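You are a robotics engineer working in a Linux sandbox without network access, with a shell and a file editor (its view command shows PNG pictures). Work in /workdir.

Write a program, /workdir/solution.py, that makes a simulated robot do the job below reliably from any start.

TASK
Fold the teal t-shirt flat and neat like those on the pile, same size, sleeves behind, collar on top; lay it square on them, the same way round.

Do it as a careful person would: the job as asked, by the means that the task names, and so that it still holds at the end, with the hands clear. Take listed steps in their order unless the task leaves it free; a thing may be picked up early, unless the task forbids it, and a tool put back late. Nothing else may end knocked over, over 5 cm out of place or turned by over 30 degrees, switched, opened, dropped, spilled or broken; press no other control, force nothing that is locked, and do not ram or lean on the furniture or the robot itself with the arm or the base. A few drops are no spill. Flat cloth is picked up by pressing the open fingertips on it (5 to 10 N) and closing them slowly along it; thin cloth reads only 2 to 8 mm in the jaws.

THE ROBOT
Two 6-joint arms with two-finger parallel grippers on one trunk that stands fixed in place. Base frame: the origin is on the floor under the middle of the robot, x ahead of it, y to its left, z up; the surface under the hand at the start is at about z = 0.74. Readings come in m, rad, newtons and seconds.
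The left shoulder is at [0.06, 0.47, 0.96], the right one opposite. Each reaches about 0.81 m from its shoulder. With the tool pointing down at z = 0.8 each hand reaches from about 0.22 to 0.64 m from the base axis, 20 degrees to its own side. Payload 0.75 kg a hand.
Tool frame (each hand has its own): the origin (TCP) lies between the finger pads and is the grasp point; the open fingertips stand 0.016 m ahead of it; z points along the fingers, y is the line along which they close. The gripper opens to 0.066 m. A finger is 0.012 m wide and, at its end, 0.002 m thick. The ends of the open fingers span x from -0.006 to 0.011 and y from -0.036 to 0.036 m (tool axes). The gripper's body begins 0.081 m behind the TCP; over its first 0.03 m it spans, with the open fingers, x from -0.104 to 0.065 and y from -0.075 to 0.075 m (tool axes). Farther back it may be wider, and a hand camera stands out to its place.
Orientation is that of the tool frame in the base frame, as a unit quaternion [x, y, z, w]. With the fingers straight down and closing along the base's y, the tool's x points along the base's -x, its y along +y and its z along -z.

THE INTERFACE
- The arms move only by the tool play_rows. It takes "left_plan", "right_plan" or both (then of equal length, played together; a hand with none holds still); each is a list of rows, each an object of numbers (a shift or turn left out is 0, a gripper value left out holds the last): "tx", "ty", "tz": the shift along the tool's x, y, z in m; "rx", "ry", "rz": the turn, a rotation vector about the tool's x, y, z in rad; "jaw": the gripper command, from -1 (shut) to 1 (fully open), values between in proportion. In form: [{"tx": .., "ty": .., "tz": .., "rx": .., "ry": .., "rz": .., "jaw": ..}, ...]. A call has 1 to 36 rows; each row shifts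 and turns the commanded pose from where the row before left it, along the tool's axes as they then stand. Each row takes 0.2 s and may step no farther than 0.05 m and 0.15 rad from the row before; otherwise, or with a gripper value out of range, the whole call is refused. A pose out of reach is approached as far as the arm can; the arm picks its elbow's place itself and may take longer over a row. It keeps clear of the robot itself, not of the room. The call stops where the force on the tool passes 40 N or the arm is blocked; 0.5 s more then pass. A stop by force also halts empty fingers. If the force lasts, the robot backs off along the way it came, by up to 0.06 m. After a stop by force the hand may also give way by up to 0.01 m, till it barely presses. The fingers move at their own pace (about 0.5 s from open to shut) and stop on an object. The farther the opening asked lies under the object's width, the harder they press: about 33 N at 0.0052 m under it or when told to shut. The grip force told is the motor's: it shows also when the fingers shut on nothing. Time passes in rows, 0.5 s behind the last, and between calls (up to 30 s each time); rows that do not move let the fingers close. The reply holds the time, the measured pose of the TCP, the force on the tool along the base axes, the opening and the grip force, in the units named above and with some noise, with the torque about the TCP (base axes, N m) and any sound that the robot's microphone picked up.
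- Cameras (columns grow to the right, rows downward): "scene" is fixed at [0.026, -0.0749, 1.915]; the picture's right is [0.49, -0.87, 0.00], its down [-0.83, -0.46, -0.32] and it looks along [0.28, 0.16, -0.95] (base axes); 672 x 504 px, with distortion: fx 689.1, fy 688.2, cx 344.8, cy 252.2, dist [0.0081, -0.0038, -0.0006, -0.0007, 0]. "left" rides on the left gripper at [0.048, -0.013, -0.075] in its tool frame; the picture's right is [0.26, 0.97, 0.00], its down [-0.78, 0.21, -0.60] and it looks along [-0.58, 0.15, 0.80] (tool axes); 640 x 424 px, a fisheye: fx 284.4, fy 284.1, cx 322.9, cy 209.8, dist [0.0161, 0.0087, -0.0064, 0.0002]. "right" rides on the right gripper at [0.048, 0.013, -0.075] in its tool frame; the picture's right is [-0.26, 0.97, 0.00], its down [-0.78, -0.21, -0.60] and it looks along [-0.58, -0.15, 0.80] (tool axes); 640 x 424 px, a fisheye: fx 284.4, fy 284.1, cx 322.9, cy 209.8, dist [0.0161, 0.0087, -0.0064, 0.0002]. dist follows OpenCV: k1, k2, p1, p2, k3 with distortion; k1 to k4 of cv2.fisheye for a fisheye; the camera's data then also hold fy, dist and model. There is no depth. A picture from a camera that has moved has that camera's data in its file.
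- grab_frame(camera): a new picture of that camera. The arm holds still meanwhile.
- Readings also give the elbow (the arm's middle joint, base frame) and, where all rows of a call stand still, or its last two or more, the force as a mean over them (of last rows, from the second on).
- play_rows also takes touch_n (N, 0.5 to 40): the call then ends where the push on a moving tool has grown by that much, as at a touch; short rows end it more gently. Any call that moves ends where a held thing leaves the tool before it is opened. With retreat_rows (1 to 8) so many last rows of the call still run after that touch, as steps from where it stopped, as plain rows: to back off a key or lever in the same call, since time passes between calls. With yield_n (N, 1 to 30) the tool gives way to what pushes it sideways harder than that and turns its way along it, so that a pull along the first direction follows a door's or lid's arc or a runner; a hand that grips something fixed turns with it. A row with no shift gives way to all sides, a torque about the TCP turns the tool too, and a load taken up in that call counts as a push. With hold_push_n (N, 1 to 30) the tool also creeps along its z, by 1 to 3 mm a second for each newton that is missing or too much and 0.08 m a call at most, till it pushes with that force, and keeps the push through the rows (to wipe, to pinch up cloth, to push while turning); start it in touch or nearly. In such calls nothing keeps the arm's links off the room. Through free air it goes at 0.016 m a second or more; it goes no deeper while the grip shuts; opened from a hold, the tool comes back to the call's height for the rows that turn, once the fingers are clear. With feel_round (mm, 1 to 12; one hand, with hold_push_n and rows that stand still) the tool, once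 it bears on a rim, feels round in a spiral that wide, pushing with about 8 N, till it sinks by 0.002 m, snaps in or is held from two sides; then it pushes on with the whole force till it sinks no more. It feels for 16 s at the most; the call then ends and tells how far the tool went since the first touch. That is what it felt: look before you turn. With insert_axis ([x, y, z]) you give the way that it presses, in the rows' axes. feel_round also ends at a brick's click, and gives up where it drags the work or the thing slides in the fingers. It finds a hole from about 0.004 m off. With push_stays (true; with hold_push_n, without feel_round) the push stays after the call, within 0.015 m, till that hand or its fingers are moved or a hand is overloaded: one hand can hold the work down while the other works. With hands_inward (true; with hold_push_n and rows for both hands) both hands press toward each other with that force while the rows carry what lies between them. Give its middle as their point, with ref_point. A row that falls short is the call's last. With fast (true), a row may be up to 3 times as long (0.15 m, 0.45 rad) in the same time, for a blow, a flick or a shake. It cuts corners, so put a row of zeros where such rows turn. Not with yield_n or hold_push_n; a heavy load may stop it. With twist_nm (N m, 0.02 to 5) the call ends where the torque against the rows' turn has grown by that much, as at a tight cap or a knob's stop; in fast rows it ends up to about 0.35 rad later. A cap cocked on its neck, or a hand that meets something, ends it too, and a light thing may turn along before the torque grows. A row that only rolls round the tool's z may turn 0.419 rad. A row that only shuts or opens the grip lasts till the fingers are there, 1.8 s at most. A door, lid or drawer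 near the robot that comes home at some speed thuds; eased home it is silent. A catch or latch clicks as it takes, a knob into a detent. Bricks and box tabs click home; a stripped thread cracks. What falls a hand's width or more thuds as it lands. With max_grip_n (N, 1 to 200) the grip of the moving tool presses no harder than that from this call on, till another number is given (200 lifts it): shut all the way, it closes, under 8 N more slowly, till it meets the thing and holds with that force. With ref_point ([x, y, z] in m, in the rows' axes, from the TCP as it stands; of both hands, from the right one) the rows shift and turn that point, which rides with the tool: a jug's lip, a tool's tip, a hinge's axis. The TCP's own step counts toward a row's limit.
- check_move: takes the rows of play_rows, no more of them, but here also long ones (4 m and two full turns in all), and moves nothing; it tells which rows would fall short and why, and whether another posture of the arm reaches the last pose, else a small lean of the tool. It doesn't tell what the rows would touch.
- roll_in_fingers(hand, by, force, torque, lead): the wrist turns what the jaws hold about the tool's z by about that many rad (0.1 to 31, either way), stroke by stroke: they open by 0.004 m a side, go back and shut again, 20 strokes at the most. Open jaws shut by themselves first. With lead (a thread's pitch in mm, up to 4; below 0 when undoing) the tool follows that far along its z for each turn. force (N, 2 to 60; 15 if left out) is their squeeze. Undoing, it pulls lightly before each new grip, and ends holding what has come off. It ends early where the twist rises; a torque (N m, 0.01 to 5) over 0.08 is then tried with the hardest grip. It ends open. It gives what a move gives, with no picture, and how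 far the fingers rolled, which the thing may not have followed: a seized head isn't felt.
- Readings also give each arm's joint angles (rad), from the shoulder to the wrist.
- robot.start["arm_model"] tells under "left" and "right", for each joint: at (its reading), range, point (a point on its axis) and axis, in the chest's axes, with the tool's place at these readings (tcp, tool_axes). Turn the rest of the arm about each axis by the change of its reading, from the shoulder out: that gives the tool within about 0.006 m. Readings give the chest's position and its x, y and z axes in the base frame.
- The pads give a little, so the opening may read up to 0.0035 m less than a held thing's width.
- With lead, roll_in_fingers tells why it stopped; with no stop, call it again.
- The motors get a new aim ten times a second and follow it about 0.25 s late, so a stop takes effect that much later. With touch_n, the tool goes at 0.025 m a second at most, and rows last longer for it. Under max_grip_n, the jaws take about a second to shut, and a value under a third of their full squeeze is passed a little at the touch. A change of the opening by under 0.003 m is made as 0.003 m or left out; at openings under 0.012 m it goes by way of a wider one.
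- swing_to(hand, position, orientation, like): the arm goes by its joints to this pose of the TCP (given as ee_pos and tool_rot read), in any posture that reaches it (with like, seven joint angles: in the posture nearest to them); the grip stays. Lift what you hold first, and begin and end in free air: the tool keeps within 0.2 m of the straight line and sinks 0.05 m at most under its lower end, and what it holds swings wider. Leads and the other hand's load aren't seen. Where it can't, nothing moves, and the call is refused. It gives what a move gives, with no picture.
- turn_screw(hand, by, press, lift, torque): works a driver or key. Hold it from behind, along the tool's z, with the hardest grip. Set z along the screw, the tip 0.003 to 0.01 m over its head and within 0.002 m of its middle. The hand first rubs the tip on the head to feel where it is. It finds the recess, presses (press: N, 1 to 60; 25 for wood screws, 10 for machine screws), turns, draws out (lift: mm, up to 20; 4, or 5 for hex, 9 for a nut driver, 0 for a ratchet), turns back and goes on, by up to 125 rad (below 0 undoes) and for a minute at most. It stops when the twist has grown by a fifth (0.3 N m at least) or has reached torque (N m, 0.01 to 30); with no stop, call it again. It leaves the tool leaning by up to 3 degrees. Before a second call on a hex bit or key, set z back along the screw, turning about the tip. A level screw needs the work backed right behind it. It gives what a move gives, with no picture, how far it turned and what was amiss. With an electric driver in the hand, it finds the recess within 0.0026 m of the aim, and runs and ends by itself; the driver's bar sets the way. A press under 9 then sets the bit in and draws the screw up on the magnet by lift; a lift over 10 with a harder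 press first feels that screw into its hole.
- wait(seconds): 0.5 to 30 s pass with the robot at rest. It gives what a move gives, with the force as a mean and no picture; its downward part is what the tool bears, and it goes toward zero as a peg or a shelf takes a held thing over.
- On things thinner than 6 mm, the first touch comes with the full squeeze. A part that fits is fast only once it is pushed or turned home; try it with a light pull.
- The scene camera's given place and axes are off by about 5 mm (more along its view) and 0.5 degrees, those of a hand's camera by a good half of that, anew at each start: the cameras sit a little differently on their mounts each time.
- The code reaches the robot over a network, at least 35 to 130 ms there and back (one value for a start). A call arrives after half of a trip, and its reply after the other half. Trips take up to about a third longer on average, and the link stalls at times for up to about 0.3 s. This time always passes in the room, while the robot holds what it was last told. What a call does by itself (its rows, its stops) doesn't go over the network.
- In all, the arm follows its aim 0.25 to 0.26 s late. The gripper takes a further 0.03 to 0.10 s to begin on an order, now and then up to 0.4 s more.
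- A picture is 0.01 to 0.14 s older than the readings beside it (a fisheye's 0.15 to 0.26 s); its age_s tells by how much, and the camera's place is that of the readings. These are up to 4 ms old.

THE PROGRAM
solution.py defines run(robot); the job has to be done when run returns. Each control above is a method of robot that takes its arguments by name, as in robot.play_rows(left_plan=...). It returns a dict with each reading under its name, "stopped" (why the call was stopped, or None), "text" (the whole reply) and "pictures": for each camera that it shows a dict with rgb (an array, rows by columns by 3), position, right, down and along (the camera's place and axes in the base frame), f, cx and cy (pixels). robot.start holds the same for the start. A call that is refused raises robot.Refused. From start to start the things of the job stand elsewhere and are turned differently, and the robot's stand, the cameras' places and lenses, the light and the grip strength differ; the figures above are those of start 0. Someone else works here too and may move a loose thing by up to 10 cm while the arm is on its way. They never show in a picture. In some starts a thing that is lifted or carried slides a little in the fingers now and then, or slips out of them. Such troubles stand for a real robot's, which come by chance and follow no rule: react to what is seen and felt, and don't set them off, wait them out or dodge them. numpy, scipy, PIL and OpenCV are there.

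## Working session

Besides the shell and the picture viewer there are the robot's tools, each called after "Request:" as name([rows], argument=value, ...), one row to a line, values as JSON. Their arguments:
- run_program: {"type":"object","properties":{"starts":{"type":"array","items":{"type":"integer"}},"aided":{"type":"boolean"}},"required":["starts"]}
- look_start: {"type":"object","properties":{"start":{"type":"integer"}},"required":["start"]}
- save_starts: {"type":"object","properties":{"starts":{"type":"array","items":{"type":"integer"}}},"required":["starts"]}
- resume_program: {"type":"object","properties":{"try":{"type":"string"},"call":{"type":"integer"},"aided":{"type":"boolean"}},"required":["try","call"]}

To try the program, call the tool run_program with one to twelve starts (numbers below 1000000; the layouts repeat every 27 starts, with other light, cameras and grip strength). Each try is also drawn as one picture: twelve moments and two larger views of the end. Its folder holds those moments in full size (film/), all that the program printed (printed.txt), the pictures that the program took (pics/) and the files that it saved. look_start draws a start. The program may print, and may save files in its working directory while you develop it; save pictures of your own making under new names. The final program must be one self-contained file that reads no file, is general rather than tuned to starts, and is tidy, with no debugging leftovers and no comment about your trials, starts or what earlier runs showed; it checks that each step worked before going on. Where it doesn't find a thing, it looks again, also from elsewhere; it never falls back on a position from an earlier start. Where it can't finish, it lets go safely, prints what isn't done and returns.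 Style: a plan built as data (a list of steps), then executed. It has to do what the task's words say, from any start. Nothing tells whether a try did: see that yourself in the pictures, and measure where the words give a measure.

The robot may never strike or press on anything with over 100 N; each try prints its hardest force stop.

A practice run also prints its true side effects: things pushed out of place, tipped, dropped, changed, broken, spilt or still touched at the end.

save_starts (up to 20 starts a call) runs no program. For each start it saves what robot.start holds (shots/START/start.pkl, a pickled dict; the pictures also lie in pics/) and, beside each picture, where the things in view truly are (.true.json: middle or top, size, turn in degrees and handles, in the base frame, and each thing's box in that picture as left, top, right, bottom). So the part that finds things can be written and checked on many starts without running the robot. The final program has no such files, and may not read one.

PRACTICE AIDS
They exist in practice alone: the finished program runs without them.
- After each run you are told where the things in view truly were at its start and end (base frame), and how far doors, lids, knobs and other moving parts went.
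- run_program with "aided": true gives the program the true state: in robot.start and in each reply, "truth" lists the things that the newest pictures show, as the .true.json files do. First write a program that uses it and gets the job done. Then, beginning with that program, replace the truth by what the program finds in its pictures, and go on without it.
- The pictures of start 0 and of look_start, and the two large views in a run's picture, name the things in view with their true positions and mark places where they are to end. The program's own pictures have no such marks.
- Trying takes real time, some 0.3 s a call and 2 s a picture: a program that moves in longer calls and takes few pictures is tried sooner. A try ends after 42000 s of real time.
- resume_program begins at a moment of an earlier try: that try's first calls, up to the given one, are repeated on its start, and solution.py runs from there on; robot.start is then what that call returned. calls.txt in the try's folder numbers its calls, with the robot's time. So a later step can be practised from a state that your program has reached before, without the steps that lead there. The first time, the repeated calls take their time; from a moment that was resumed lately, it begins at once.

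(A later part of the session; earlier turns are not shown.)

```bash
cd /workdir/dev; wc -l *.py; cat core.py
```

```text
     6 build.py
    19 calib.py
    49 calib2.py
    28 calib3.py
    49 calib4.py
   240 core.py
   200 core_old.py
   203 core_v2.py
    10 cover.py
    10 crop.py
    79 devlib.py
    26 e1.py
    22 e10.py
     5 e11.py
    18 e12.py
     8 e13.py
     4 e14.py
    53 e15.py
    46 e16.py
    22 e17.py
    20 e2.py
    13 e3.py
    60 e4.py
    17 e5.py
    64 e6.py
    15 e7.py
    14 e8.py
    33 e9.py
     9 edge.py
    11 endv.py
    18 fric.py
    25 fric2.py
    20 fric3.py
    17 fric4.py
    19 fric5.py
    73 geo.py
   430 job.py
   145 job_old.py
   377 job_v2.py
   407 job_v3.py
    12 kfit.py
    14 lay.py
    64 lib0.py
    11 mont.py
    12 ov.py
    22 pl.py
    12 pl2.py
   326 rig.py
   208 rig_old.py
   264 rig_v2.py
     7 t1.py
    30 vm.py
  3866 total
import numpy as np
import cv2
from scipy.spatial.transform import Rotation

HANDS = ("left", "right")
SIDE = {"left": 1.0, "right": -1.0}
OTHER = {"left": "right", "right": "left"}
TABLE = 0.74            # height of the table top
CLOTH = TABLE + 0.003   # height of the edge of a flat garment
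PILE_HEIGHT = 0.04
PILE_EDGE = TABLE + PILE_HEIGHT - 0.01   # height at which the pile's outline is seen
TIP = 0.016             # the fingertips stand this far ahead of the TCP
FULL_OPENING = 0.066
DEG = np.pi / 180


def mirrored(half):
    return np.array(half + [(u, -v) for u, v in half[::-1]])


# Outlines as (toward the collar, sideways): the open t-shirt from its hem, a folded one from its middle.
SHIRT = mirrored([(0.0, 0.1345), (0.2065, 0.1345), (0.1905, 0.173), (0.264, 0.2175), (0.2915, 0.175),
                  (0.3215, 0.115), (0.3465, 0.058), (0.357, 0.046), (0.3465, 0.025), (0.343, 0.008)])
FOLDED = mirrored([(-0.085, 0.055), (-0.07, 0.069), (0.0, 0.076), (0.062, 0.077), (0.074, 0.052),
                   (0.085, 0.041), (0.076, 0.02)])


# ---------------------------------------------------------------- geometry

def turn(vector):
    """Rotation matrix of a rotation vector."""
    return cv2.Rodrigues(np.asarray(vector, float))[0]


def turn_of(matrix):
    """Rotation vector of a rotation matrix."""
    return Rotation.from_matrix(matrix).as_rotvec()


def unit(angle):
    return np.array([np.cos(angle), np.sin(angle)])


class Frame:
    """A place on the table: u runs along the heading, v to its left."""

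    def __init__(self, x, y, heading):
        self.origin, self.heading = np.array([x, y], float), float(heading)
        self.axes = np.array([unit(heading), unit(heading + np.pi / 2)])

    def to_base(self, points):
        return self.origin + np.asarray(points, float) @ self.axes

    def to_own(self, points):
        return (np.asarray(points, float) - self.origin) @ self.axes.T

    def numbers(self):
        return np.r_[self.origin, self.heading]

    def toward(self, other, share):
        return Frame(*(self.numbers() + share * (other.numbers() - self.numbers())))

    def grid(self, half_length, half_width, step):
        """Points of the table around the origin, by rows and columns."""
        u, v = np.arange(-half_length, half_length, step), np.arange(-half_width, half_width, step)
        return self.to_base(np.stack(np.meshgrid(u, v, indexing="ij"), -1))


def outside_by(polygon, points):
    """Signed distance of points from a clockwise polygon (positive outside), and its gradient."""
    points, sides = np.reshape(points, (-1, 2)), np.roll(polygon, -1, 0) - polygon
    rel = points[:, None] - polygon
    along = np.clip((rel * sides).sum(-1) / (sides * sides).sum(-1), 0, 1)
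    off = rel - along[..., None] * sides
    nearest = (off * off).sum(-1).argmin(1)
    off, side = off[np.arange(len(points)), nearest], sides[nearest]
    sign = np.where(side[:, 0] * off[:, 1] > side[:, 1] * off[:, 0], 1.0, -1.0)
    distance = (np.linalg.norm(off, axis=1) + 1e-9) * sign
    return distance, off / distance[:, None]


# ---------------------------------------------------------------- arms

class Chain:
    """Kinematics of one arm's six turning joints, in the base frame."""
    USED = [0, 1, 3, 4, 5, 6]

    def __init__(self, model, chest):
        self.at = np.array(model["at"])[self.USED]
        self.range = np.array(model["range"])[self.USED]
        self.points = np.array(model["point"])[self.USED] + chest
        axes = np.array(model["axis"])[self.USED]
        self.axes = axes / np.linalg.norm(axes, axis=1, keepdims=True)
        self.tcp = np.array(model["tcp"]) + chest
        self.tool = Rotation.from_matrix(np.array(model["tool_axes"]).T).as_matrix()
        self.shoulder = self.points[1]

    def solve(self, q):
        """TCP, tool axes and Jacobian at these joint angles."""
        rot, shift, axes, points = np.eye(3), np.zeros(3), [], []
        for axis, point, angle in zip(self.axes, self.points, q - self.at):
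            axes.append(rot @ axis)
            points.append(rot @ point + shift)
            rot = rot @ turn(axis * angle)
            shift = points[-1] - rot @ point
        tcp, axes = rot @ self.tcp + shift, np.array(axes)
        return tcp, rot @ self.tool, np.hstack([np.cross(axes, tcp - np.array(points)), axes]).T

    def forward(self, q):
        return self.solve(q)[:2]

    def inverse(self, position, axes, q):
        """Joint angles near q for a pose, or None."""
        q = np.array(q, float)
        for _ in range(30):
            tcp, rot, jacobian = self.solve(q)
            error = np.r_[position - tcp, turn_of(axes @ rot.T)]
            if np.abs(error).max() < 1e-4:
                return q
            step = np.linalg.solve(jacobian.T @ jacobian + 1e-6 * np.eye(6), jacobian.T @ error)
            q += step * min(1.0, 0.4 / np.abs(step).max())
        return None


# ---------------------------------------------------------------- cameras

class View:
    """One picture with the place and axes (rows: right, down, along) of its camera."""

    def __init__(self, name, picture, joints=None):
        self.name, self.joints, self.rgb = name, joints, np.asarray(picture["rgb"])
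        self.position = np.array(picture["position"], float)
        self.axes = Rotation.from_matrix([picture[k] for k in ("right", "down", "along")]).as_matrix()
        self.told = (self.position, self.axes)
        self.focal = np.array([picture["f"], picture.get("fy", picture["f"])])
        self.centre = np.array([picture["cx"], picture["cy"]])
        self.dist = np.array(picture.get("dist", np.zeros(5)), float)
        self.fisheye = picture.get("model") == "fisheye"

    def _bend(self, angle):
        k, a2 = self.dist, angle * angle
        return 1 + a2 * (k[0] + a2 * (k[1] + a2 * (k[2] + a2 * k[3])))

    def _distort(self, xy):
        k, x, y = self.dist, xy[..., 0], xy[..., 1]
        r2 = x * x + y * y
        gain = 1 + r2 * (k[0] + r2 * (k[1] + r2 * k[4]))
        return np.stack([x * gain + 2 * k[2] * x * y + k[3] * (r2 + 2 * x * x),
                         y * gain + k[2] * (r2 + 2 * y * y) + 2 * k[3] * x * y], -1)

    def pixels(self, points):
        own = (np.asarray(points, float) - self.position) @ self.axes.T
        if self.fisheye:
            radius = np.linalg.norm(own[..., :2], axis=-1, keepdims=True) + 1e-9
            angle = np.minimum(np.arctan2(radius, own[..., 2:]), 1.6)
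            flat = own[..., :2] * angle * self._bend(angle) / radius
        else:
            flat = self._distort(np.clip(own[..., :2] / np.maximum(own[..., 2:], 1e-3), -1.5, 1.5))
        return flat * self.focal + self.centre

    def rays(self, pixels):
        """Unit rays of pixels, in the camera's own axes."""
        seen = (np.asarray(pixels, float) - self.centre) / self.focal
        if self.fisheye:
            radius = np.linalg.norm(seen, axis=-1, keepdims=True) + 1e-9
            angle = radius
            for _ in range(5):
                angle = radius / self._bend(angle)
            return np.concatenate([seen / radius * np.sin(angle), np.cos(angle)], -1)
        flat = seen
        for _ in range(5):
            flat = flat + seen - self._distort(flat)
        rays = np.concatenate([flat, np.ones_like(flat[..., :1])], -1)
        return rays / np.linalg.norm(rays, axis=-1, keepdims=True)


def shown_at(view, mask, grid, height):
    """What a mask of the picture holds at a grid of points on a level."""
    pixels = view.pixels(np.dstack([grid, np.full(grid.shape[:2], height)])).astype(np.float32)
    return cv2.remap(mask.astype(np.uint8), pixels[..., 0], pixels[..., 1], cv2.INTER_NEAREST) > 0


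def meet_level(position, axes, rays, height):
    """Where a camera's rays meet a level plane, and how far off that is."""
    rays = rays @ axes
    reach = (height - position[2]) / np.minimum(rays[..., 2], -0.05)
    return position[:2] + reach[..., None] * rays[..., :2], reach


def colours(rgb):
    """Masks of a picture's teal cloth, the yellow and red of its print and the table; and its teal-ness."""
    red, green, blue = cv2.GaussianBlur(rgb.astype(np.float32), (0, 0), 0.8).transpose(2, 0, 1)
    teal = (np.minimum(green, blue) - red > 0.14 * (np.maximum(green, blue) + 25)) & (blue < 1.3 * green)
    teal = cv2.morphologyEx(teal.astype(np.uint8), cv2.MORPH_OPEN, np.ones((3, 3))) > 0
    level = np.median(green[teal]) if teal.any() else 120.0
    bright = (green > 0.92 * level) | (green > 0.65 * level) & (red > 1.1 * blue)
    return {"teal": teal, "red": (red > 1.5 * green + 10) & (blue > 0.7 * green),
            "yellow": (green - blue > 0.28 * green + 8) & (red > 0.9 * green) & (red < 1.3 * green),
            "table": ~teal & bright & (blue > 0.55 * red) & (green > 0.75 * red),
            "tealness": (green + blue) / 2 - red}


def cloth_edges(view, spacing=4):
    """Pixels (to a fraction) where cloth borders on bare table, and the way out from each."""
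    seen = colours(view.rgb)
    beside = cv2.dilate(seen["teal"].astype(np.uint8), np.ones((41, 41))) > 0
    cloth = cv2.morphologyEx((seen["teal"] | seen["red"] & beside).astype(np.uint8), cv2.MORPH_CLOSE, np.ones((5, 5)))
    found, steps = [np.zeros((0, 4))], np.arange(-4.0, 7.1, 0.5)
    for contour in cv2.findContours(cloth, cv2.RETR_EXTERNAL, cv2.CHAIN_APPROX_NONE)[0]:
        line = contour[:, 0].astype(np.float32)
        if len(line) < 60:
            continue
        ahead = np.roll(line, -4, 0) - np.roll(line, 4, 0)
        normal = np.c_[-ahead[:, 1], ahead[:, 0]] / (np.linalg.norm(ahead, axis=1, keepdims=True) + 1e-6)
        line, normal = line[::spacing], normal[::spacing]
        probes = (line[:, None] + steps[:, None] * normal[:, None]).astype(np.float32)
        profile, on_table, on_cloth = (
            cv2.remap(image.astype(np.float32), probes[..., 0], probes[..., 1], cv2.INTER_LINEAR)
            for image in (seen["tealness"], seen["table"], cloth))
        profile = np.abs(profile[:, :17] - profile[:, 15:18].mean(1, keepdims=True))
        within = np.clip(0.5 + (profile - profile[:, :3].mean(1, keepdims=True) / 2) / 12, 0, 1)
        offset = steps[0] - 0.25 + 0.5 * within.sum(1)
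        good = (on_table[:, -6:].min(1) > 0.5) & (on_cloth[:, :3].min(1) > 0.5)
        found.append(np.c_[line + offset[:, None] * normal, normal][good])
    return np.hsplit(np.vstack(found), 2)


def edge_points(views, thickness=0.0, base=CLOTH):
    """Where on the table pictures show the outline of cloth of this thickness."""
    found = []
    for view in views:
        pixels, normals = cloth_edges(view)
        points, along = (meet_level(view.position, view.axes, view.rays(p), base)[0]
                         for p in (pixels, pixels + normals[:, ::-1] * (1, -1)))
        out = (along - points)[:, ::-1] * (1, -1)
        out /= np.linalg.norm(out, axis=1, keepdims=True) + 1e-9
        slant = (points - view.position[:2]) / (view.position[2] - base)
        facing_away = (out * slant).sum(1, keepdims=True) > 0
        found.append(points - slant * thickness * np.where(facing_away, 0.85, 0.3))
    return np.vstack(found)
```

```bash
cd /workdir/dev; cat rig.py devlib.py build.py
```

```text
# ---------------------------------------------------------------- moving

class Trouble(Exception):
    """A step did not work out."""


XY, Z, HEADING, LEAN, OPENING, PUSH = slice(0, 2), 2, 3, slice(4, 6), 6, 7
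PARTS = {"xy": XY, "height": Z, "heading": HEADING, "lean": LEAN, "opening": OPENING, "push": PUSH}
STIFFNESS = np.array([240.0, 240, 240, 130, 130, 100])   # of the joints, N m / rad
DOWN = np.diag([-1.0, 1.0, -1.0])


def pose(xy, height, heading=0.0, lean=(0.0, 0.0), opening=FULL_OPENING):
    """A hand's pose: the point between the fingertips, its height over the table, the heading
    (square to the closing line), the way and angle by which the fingers point off the vertical,
    the opening, and the downward push."""
    return np.array([*xy, height, heading, *lean, opening, 0.0], float)


def changed(p, **parts):
    p = p.copy()
    for name, value in parts.items():
        p[PARTS[name]] = value
    return p


def tool_axes(p):
    return turn([p[LEAN][1], -p[LEAN][0], 0]) @ turn([0, 0, p[HEADING]]) @ DOWN


def tips_from_tcp(axes):
    """From the TCP to the point between the fingertips, at the height of their lower corners."""
    return TIP * axes[:, 2] + [0, 0, min(0.011 * axes[2, 0], -0.006 * axes[2, 0]) - TABLE]


def tcp_of(p):
    return p[:3] - tips_from_tcp(tool_axes(p))


def drawn_back(p, distance):
    """The pose moved back along the fingers."""
    return p - np.r_[distance * tool_axes(p)[:, 2], np.zeros(5)]


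class Rig:
    """The robot, commanded in true poses: its joint and camera errors are allowed for."""

    def __init__(self, robot):
        self.robot, self.reading = robot, robot.start
        chest = np.array(robot.start["chest position"], float)
        self.chain = {h: Chain(robot.start["arm_model"][h], chest) for h in HANDS}
        self.errors = {"left": np.zeros(12), "right": np.zeros(12), "scene": np.zeros(6)}
        self.mount, self.command, self.at = {}, {}, {}
        for hand in HANDS:
            view = View(hand, robot.start["pictures"][hand])
            tcp, axes = self.read_pose(hand)
            self.mount[hand] = (axes.T @ (view.position - tcp), view.axes @ axes)
            self.at[hand] = pose((0, 0), 0)
            self.take_stock(hand)

    def read_pose(self, hand):
        return (np.array(self.reading[hand + "_ee_pos"], float),
                Rotation.from_quat(self.reading[hand + "_tool_rot"]).as_matrix())

    def joints(self, hand):
        return np.array(self.reading[hand + "_joint angles"], float)[Chain.USED]

    def width(self, hand):
        return self.reading[hand + "_gripper_width"]

    def measured(self, hand):
        """The hand's true pose now."""
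        tcp, axes = self.chain[hand].forward(self.joints(hand) + self.errors[hand][:6])
        off = axes[:2, 2]
        lean = off / (np.linalg.norm(off) + 1e-9) * np.arccos(np.clip(-axes[2, 2], -1, 1))
        heading = turn_of(turn([-lean[1], lean[0], 0]) @ axes @ DOWN)[2]
        heading += 2 * np.pi * np.round((self.at[hand][HEADING] - heading) / (2 * np.pi))
        return np.r_[tcp + tips_from_tcp(axes), heading, lean, self.width(hand), 0.0]

    def take_stock(self, hand):
        """Go on from where the hand is, after a move that was cut short."""
        self.command[hand] = (*self.read_pose(hand), self.joints(hand), np.zeros(6))
        self.at[hand] = changed(self.measured(hand), opening=self.at[hand][OPENING])

    def spare_reach(self, hand, p):
        """How much farther out from the shoulder the wrist could go."""
        wrist = tcp_of(p) - 0.2 * tool_axes(p)[:, 2] - self.chain[hand].shoulder
        out, up = np.hypot(wrist[0], wrist[1]), wrist[2]
        if up < 0.094:
            return 0.302 + np.sqrt(max(0.09 - (up - 0.047) ** 2, 0)) - out
        return np.sqrt(max(0.606 ** 2 - up * up, 0)) - out

    def leaned(self, hand, p, along=None, spare=0.02):
        """The pose with the fingers leaned just enough to reach it, if need be only along one line."""
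        way = p[XY] - self.chain[hand].shoulder[:2]
        if along is not None:
            way = unit(along) * (way @ unit(along))
        way = way / np.linalg.norm(way)
        tries = [changed(p, lean=p[LEAN] + way * angle) for angle in np.arange(0, 49, 1.5) * DEG]
        return max(tries, key=lambda t: min(self.spare_reach(hand, t), spare))

    def rows(self, hand, poses):
        """Rows for these poses. Each joint is led by as much as its friction makes it trail."""
        chain, offset = self.chain[hand], self.errors[hand][:6]
        (tcp, axes, joints, way), rows = self.command[hand], []
        for p in poses:
            goal = chain.inverse(tcp_of(p), tool_axes(p), joints + offset)
            if goal is None:
                raise Trouble(f"the {hand} hand cannot reach {np.round(p[XY], 2)}")
            lever = np.linalg.norm((tcp_of(p) - 0.2 * tool_axes(p)[:, 2] - chain.shoulder)[:2])
            friction = np.array([0.13, 1.5 * lever, 0.42, 0.1, 0.17, 0.22]) * DEG
            sag = np.array([0, 0.73 - 2 * lever, -0.33, 0, 0.2, 0]) * DEG
            way = np.clip(way + 3 * (goal - offset - joints) / friction, -1, 1)
            joints = goal - offset
            give = -p[PUSH] * chain.solve(goal)[2][2] / STIFFNESS
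            next_tcp, next_axes = chain.forward(joints + way * friction + sag + give)
            step = np.r_[axes.T @ (next_tcp - tcp), turn_of(axes.T @ next_axes),
                         np.clip(2 * p[OPENING] / FULL_OPENING - 1, -1, 1)]
            rows.append(dict(zip(("tx", "ty", "tz", "rx", "ry", "rz", "jaw"), step.tolist())))
            tcp, axes = next_tcp, next_axes
        return rows, (tcp, axes, joints, way)

    def play(self, paths, **options):
        """Play lists of poses, one row each; tells whether all rows ran in full."""
        count = max(len(path) for path in paths.values())
        for first in range(0, count, 36):
            parts = {h: (list(path) + [path[-1]] * count)[first:min(first + 36, count)]
                     for h, path in paths.items()}
            made = {h: self.rows(h, part) for h, part in parts.items()}
            self.reading = self.robot.play_rows(**{h + "_plan": m[0] for h, m in made.items()}, **options)
            for hand, (_, command) in made.items():
                self.command[hand], self.at[hand] = command, parts[hand][-1]
            short = self.reading["stopped"] or "out of reach" in self.reading["text"]
            self.note(list(made), short)  # DEV
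            if short:
                for hand in made:
                    self.take_stock(hand)
                return False
        return True

    def through(self, goals, speed, spin):
        """Rows along straight legs through each hand's goal poses, the hands keeping in step."""
        goals = {h: np.atleast_2d(g) for h, g in goals.items()}
        paths = {h: [self.at[h]] for h in goals}
        for leg in range(max(len(g) for g in goals.values())):
            steps = {h: g[min(leg, len(g) - 1)] - paths[h][-1] for h, g in goals.items()}
            seconds = max(max(np.linalg.norm(s[:3]) / speed, np.linalg.norm(s[3:6]) / spin,
                              abs(s[OPENING]) / 0.08, abs(s[PUSH]) / 15)
                          for s in steps.values())
            count = max(1, int(np.ceil(seconds / 0.2 - 0.05)))
            for hand, step in steps.items():
                start = paths[hand][-1]
                paths[hand] += [start + step * k / count for k in range(1, count + 1)]
        return {h: path[1:] for h, path in paths.items()}

    def move(self, goals, speed=0.15, spin=0.55, **options):
        return self.play(self.through(goals, speed, spin), **options)

    def can_reach(self, hand, poses):
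        """Whether the arm could go through these poses from where it is."""
        try:
            text = self.robot.check_move(**{hand + "_plan": self.rows(hand, poses)[0]})["text"]
        except (Trouble, self.robot.Refused) as e:
            say('   check', e)  # DEV
            return False
        say('   check', text[:300])  # DEV
        return "would fall short" not in text

    def place(self, view, errors=None):
        """The true place and axes of a picture's camera."""
        errors = self.errors[view.name] if errors is None else errors
        if view.name == "scene":
            return view.told[0] + errors[3:], view.told[1] @ turn(errors[:3])
        tcp, axes = self.chain[view.name].forward(view.joints + errors[:6])
        spot, look = self.mount[view.name]
        return tcp + axes @ (spot + errors[9:]), look @ turn(errors[6:9]) @ axes.T

    def look(self, camera):
        if camera != "scene":
            self.reading = self.robot.wait(seconds=0.5)
        view = View(camera, self.robot.grab_frame(camera=camera)["pictures"][camera])
        if camera != "scene":
            spot, look = self.mount[camera]
            axes = view.axes.T @ look
            view.joints = self.chain[camera].inverse(view.position - axes @ spot, axes, self.joints(camera))
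        view.position, view.axes = self.place(view)
        self.keep(view)  # DEV
        return view

    def parked(self, hand):
        return pose((0.32, 0.44 * SIDE[hand]), 0.20, -30 * DEG * SIDE[hand])

    def park(self):
        self.move({hand: self.parked(hand) for hand in HANDS})

    def view_from(self, hand, target, height, heading, tilt=0.0):
        """A picture of a place from a hand's camera, with the other hand out of the way."""
        back = (height + 0.09) * np.tan(18 * DEG + tilt) - 0.048 - 0.09 * np.sin(tilt)
        xy = np.asarray(target) - unit(heading) * back
        xy[0] = max(xy[0], 0.29 if height < 0.13 else 0.25)
        for _ in range(40):
            p = self.leaned(hand, pose(xy, height, heading, unit(heading) * tilt), spare=0.025)
            if self.spare_reach(hand, p) > 0.024 and np.linalg.norm(p[LEAN]) < max(tilt + 5 * DEG, 20 * DEG):
                break
            xy = xy + (self.chain[hand].shoulder[:2] - xy) * 0.025
        self.move({hand: p, OTHER[hand]: self.parked(OTHER[hand])})
        return self.look(hand)


# ---------------------------------------------------------------- finding things

ERROR_SIZES = {"scene": np.r_[[0.4 * DEG] * 3, 0.004, 0.004, 0.008],
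               "left": np.r_[np.array([1.5, 1, 1, 4, 3, 4, 0.3, 0.3, 0.3]) * DEG, [0.003] * 3]}
ERROR_SIZES["right"] = ERROR_SIZES["left"]


def fit_shape(shape, guess, leeway, points, first_gate=0.04):
    """The numbers with which an outline best runs through the points, and which points it meets."""
    guess, leeway = np.array(guess, float), np.array(leeway, float)
    numbers = guess
    for gate in np.geomspace(first_gate, 0.003, 16):
        miss = outside_by(shape(numbers), points)[0]
        weight = 1 / (1 + (miss / gate) ** 2) / 0.005
        slope = np.array([np.clip(outside_by(shape(numbers + 1e-4 * step), points)[0] - miss, -1e-4, 1e-4)
                          for step in np.diag(leeway)]) * weight / 1e-4
        numbers = numbers - leeway * np.linalg.solve(slope @ slope.T + np.eye(len(guess)),
                                                     slope @ (miss * weight) + (numbers - guess) / leeway)
    return numbers, np.abs(outside_by(shape(numbers), points)[0]) < 0.005


def cut_off(polygon, beyond):
    """What is left of a polygon without the part where the linear measure is positive."""
    kept = []
    for a, b, far_a, far_b in zip(polygon, np.roll(polygon, -1, 0), beyond, np.roll(beyond, -1)):
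        if far_a <= 0:
            kept.append(a)
        if far_a * far_b < 0:
            kept.append(a + (b - a) * far_a / (far_a - far_b))
    return np.array(kept)


# A shirt is told by: its frame, each side's width at the hem and at the shoulder, and where it begins.
WIDTHS, BEGIN = {"left": slice(3, 5), "right": slice(5, 7)}, 7
UNFOLDED = np.array([0.3, 0.3, 0.3, 0.3, -0.01])


def shirt_shape(numbers):
    outline = cut_off(SHIRT, numbers[BEGIN] - SHIRT[:, 0])
    for side in HANDS:
        low, high = numbers[WIDTHS[side]]
        outline = cut_off(outline, SIDE[side] * outline[:, 1] - low - (high - low) * outline[:, 0] / 0.335)
    return Frame(*numbers[:3]).to_base(outline)


def fit_shirt(guesses, points, first_gate=0.04):
    """The best of the fits from these guesses, and which points it meets."""
    return max((fit_shape(shirt_shape, g, np.r_[0.1, 0.1, 0.3, np.where(np.isclose(g[3:], UNFOLDED), 1e-9, 0.01)],
                          points, first_gate) for g in guesses), key=lambda fit: fit[1].sum())


def other_cloth(views, shirt):
    """The middle of the largest patch of teal on the table that is not the shirt, or None."""
    grid = Frame(0.5, 0, 0).grid(0.35, 0.75, 0.01)
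    seen = np.zeros(grid.shape[:2], np.float32)
    for view in views:
        at = np.argwhere(shown_at(view, colours(view.rgb)["teal"], grid, PILE_EDGE))
        spots = grid[tuple(at.T)]
        below = spots + (spots - view.position[:2]) * (PILE_EDGE - CLOTH) / (view.position[2] - PILE_EDGE)
        seen[tuple(at[outside_by(shirt_shape(shirt), below)[0] > 0.02].T)] += 1
    share = cv2.GaussianBlur(np.sqrt(seen), (0, 0), 5)
    return grid[np.unravel_index(share.argmax(), share.shape)] if share.max() > 0.25 else None


def fit_folded(views, near, top):
    """The frame of a folded shirt that lies print up around a place, or None."""
    grid = Frame(*near, 0).grid(0.17, 0.17, 0.002)
    yellow, red = (grid[np.any([shown_at(v, colours(v.rgb)[colour], grid, top) for v in views], 0)]
                   for colour in ("yellow", "red"))
    if len(yellow) < 100 or len(red) < 30:
        return None
    yellow, red = np.median(yellow, 0), np.median(red, 0)
    heading = np.arctan2(*(yellow - red)[::-1]) - 33 * DEG
    guess = np.r_[Frame(*yellow, heading).to_base((0.038, -0.013)), heading]
    points = edge_points(views, 0.02, top - 0.022)
    numbers, met = fit_shape(lambda n: Frame(*n).to_base(FOLDED), guess, (0.01, 0.01, 0.1),
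                             points[np.linalg.norm(points - guess[:2], axis=1) < 0.14], 0.02)
    return Frame(*numbers) if met.sum() > 15 else None


def calibrate(rig, views, shirt):
    """Fit the joint and camera errors, and the shirt's place, to pictures of the open shirt."""
    names = ("scene", "left", "right")
    cuts = np.cumsum([len(ERROR_SIZES[n]) for n in names])
    sizes = np.concatenate([ERROR_SIZES[n] for n in names] + [[1.0] * 3])
    slots = dict(zip(names + ("shirt",), np.split(np.arange(len(sizes)), cuts)))
    seen = [(view, view.rays(cloth_edges(view)[0])) for view in views]

    def landed(x, view, rays):
        points, reach = meet_level(*rig.place(view, x[slots[view.name]]), rays, CLOTH)
        return Frame(*x[-3:]).to_own(points), reach

    x = np.concatenate([rig.errors[n] for n in names] + [shirt.numbers()])
    for gate in np.geomspace(0.04, 0.004, 18):
        curvature, gradient, misses = np.eye(len(x)), np.r_[(x / sizes)[:-3], 0, 0, 0], []
        for view, rays in seen:
            if len(rays) < 20:
                continue
            points, reach = landed(x, view, rays)
            miss, normal = outside_by(SHIRT, points)
            weight = min(1, np.sqrt(60 / len(rays))) / (0.001 + reach / view.focal[0]) / (1 + (miss / gate) ** 2)
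            slope = np.zeros((len(x), len(rays)))
            for k in np.r_[slots[view.name], slots["shirt"]]:
                moved = landed(x + 1e-4 * sizes * (np.arange(len(x)) == k), view, rays)[0]
                slope[k] = ((moved - points) * normal).sum(1) * weight / 1e-4
            curvature += slope @ slope.T
            gradient += slope @ (miss * weight)
            misses.append(np.abs(miss[np.abs(miss) < 0.02]))
        x = x - np.linalg.solve(curvature, gradient) * sizes
    rig.errors.update({name: x[slots[name]] for name in names})
    for hand in HANDS:
        rig.at[hand] = changed(rig.measured(hand), opening=rig.at[hand][OPENING])
    for view in views:
        view.position, view.axes = rig.place(view)
    return Frame(*x[-3:]), np.median(np.concatenate(misses))

import time, pickle, os, sys
np.set_printoptions(precision=3, suppress=True, linewidth=220)
T0=time.time(); TAG=['']; NP=[0]; LOGF=open('log.txt','w',buffering=1)
def say(*a): print(*a,file=LOGF)
def _note(s,hands,short):
    L=s.reading
    for h in hands:
        m=s.measured(h); d=m-s.at[h]
        say(f"{TAG[0]:8s} t={L['clock']:.0f}/{time.time()-T0:.0f} {h[0]} xy={m[:2]} h={m[2]*1000:.1f} a={np.degrees(m[3:6]).round(0)} d={(d[:3]*1000).round(1)} F={L[h+'_contact_force']} w={m[6]*1000:.1f} g={L[h+'_grip_force']:.0f}")
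    extra=[l for l in L['text'].split('\n') if not l.startswith(('left_','right_','clock','chest','pictures','truth','left joints','right joints','stops so'))]
    if extra: say('     |',' | '.join(extra)[:400])
def _keep(s,view):
    NP[0]+=1; view.tag=TAG[0]; view.at={h:s.at[h].copy() for h in HANDS}
    pickle.dump(view.__dict__,open(f'v{NP[0]:03d}_{TAG[0]}_{view.name}.pkl','wb'))
Rig.note=_note; Rig.keep=_keep
def tag(t): TAG[0]=t
def truth(rig,name=''):
    r=rig.robot.grab_frame(camera='scene')
    v=View('scene',r['pictures']['scene']); v.position,v.axes=rig.place(v); tag(name); rig.keep(v)
    for t in r.get('truth',[]):
        if t['name']=='teal t-shirt':
            say('   TRUTH',name,{k:v for k,v in t.items() if k not in('box','name','corners')})
            o=np.array(t['own_corners']); h=(o[0]+o[1])/2; d=np.array(t['neck'])-h; say('   TRUE FRAME',h[:2],np.degrees(np.arctan2(d[1],d[0])).round(1))
            return t
def which(robot):
    p=np.array(robot.start['pictures']['scene']['position'])
    return min(STARTS,key=lambda i:np.linalg.norm(p-STARTS[i]))
def snap(rig,name,**more):
    """state for resuming"""
    pickle.dump(dict(errors=rig.errors,mount=rig.mount,command=rig.command,at=rig.at,chain={h:c.__dict__ for h,c in rig.chain.items()},clock=rig.reading['clock'],**more),open(f'snap_{name}.pkl','wb'))
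    say('SNAP',name,rig.reading['clock'])
def show(f): return f'({f.origin[0]:.3f},{f.origin[1]:.3f},{np.degrees(f.heading):.1f})'
def restore(robot):
    import base64
    S=pickle.loads(base64.b64decode(SNAP)); rig=Rig.__new__(Rig); rig.robot=robot
    rig.errors,rig.mount,rig.command,rig.at=S['errors'],S['mount'],S['command'],S['at']; rig.chain={}
    for h,d in S['chain'].items(): rig.chain[h]=Chain.__new__(Chain); rig.chain[h].__dict__=d
    rig.reading=robot.wait(seconds=0.5)
    return rig,S
PEEK={'hang','lay','laid'}
def peek(job,name,cams):
    if name in PEEK:
        t=TAG[0]; tag(name)
        for c in cams: job.rig.look(c)
        tag(t)
def watch(job,k):
    rig=job.rig; t=TAG[0]; tag('watch')
    if k==0: rig.move({'left':pose((0.42,0.27),0.10,-90*DEG,unit(-90*DEG)*45*DEG)})
    else: rig.move({'left':rig.leaned('left',pose((0.36,max(-0.1,job.pile.origin[1]+0.3)),0.12,-80*DEG,unit(-70*DEG)*50*DEG))})
    tag(t)
def save(job,name):
    snap(job.rig,name,shirt=job.shirt,pile=job.pile.numbers(),carrier=job.carrier)
def load_job(robot):
    job=Job.__new__(Job); job.rig,S=restore(robot); job.shirt=S['shirt']; job.pile=Frame(*S['pile']); job.carrier=S['carrier']; job.views=[]
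    return job
def execute(job,plan):
    import traceback
    for name,step,kw in plan:
        for attempt in range(3):
            say('=====',name,attempt,kw)
            try:
                step(job,**kw); break
            except (Trouble,job.rig.robot.Refused) as e:
                say('TROUBLE',e); print('TROUBLE',name,e); job.let_go()
                if job.pile is not None:
                    try: job.measure(job.shirt)
                    except Trouble as e: say('TROUBLE',e); return
            except Exception:
                say(traceback.format_exc()); raise
        else: return
        truth(job.rig,name); save(job,name)

def probe(job,name):
    r=job.rig.robot.grab_frame(camera='scene')
    for t in r.get('truth',[]):
        if t['name']=='teal t-shirt':
            P=np.array(t['own_corners']+[t['neck']]); Q=np.c_[job.frame.to_own(P[:,:2]),P[:,2]-0.74]
            say('PROBE',name,' '.join('(%d,%d,%d)'%tuple(q*1000) for q in Q),'top',round((t['top_z']-0.74)*1000))
import sys,glob,pickle,os,base64
st={}
for d in glob.glob('/workdir/shots/*'):
    st[int(os.path.basename(d))]=[round(float(x),4) for x in pickle.load(open(d+'/start.pkl','rb'))['pictures']['scene']['position']]
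fs=[f for f in sys.argv[1:] if f.endswith('.py')]; sn=[f for f in sys.argv[1:] if f.endswith('.pkl')]
open('/workdir/solution.py','w').write(''.join(open('/workdir/dev/'+f).read() for f in fs)+f'\nSTARTS={st}\n'+(f'SNAP={base64.b64encode(open(sn[0],"rb").read())}\n' if sn else ''))
```

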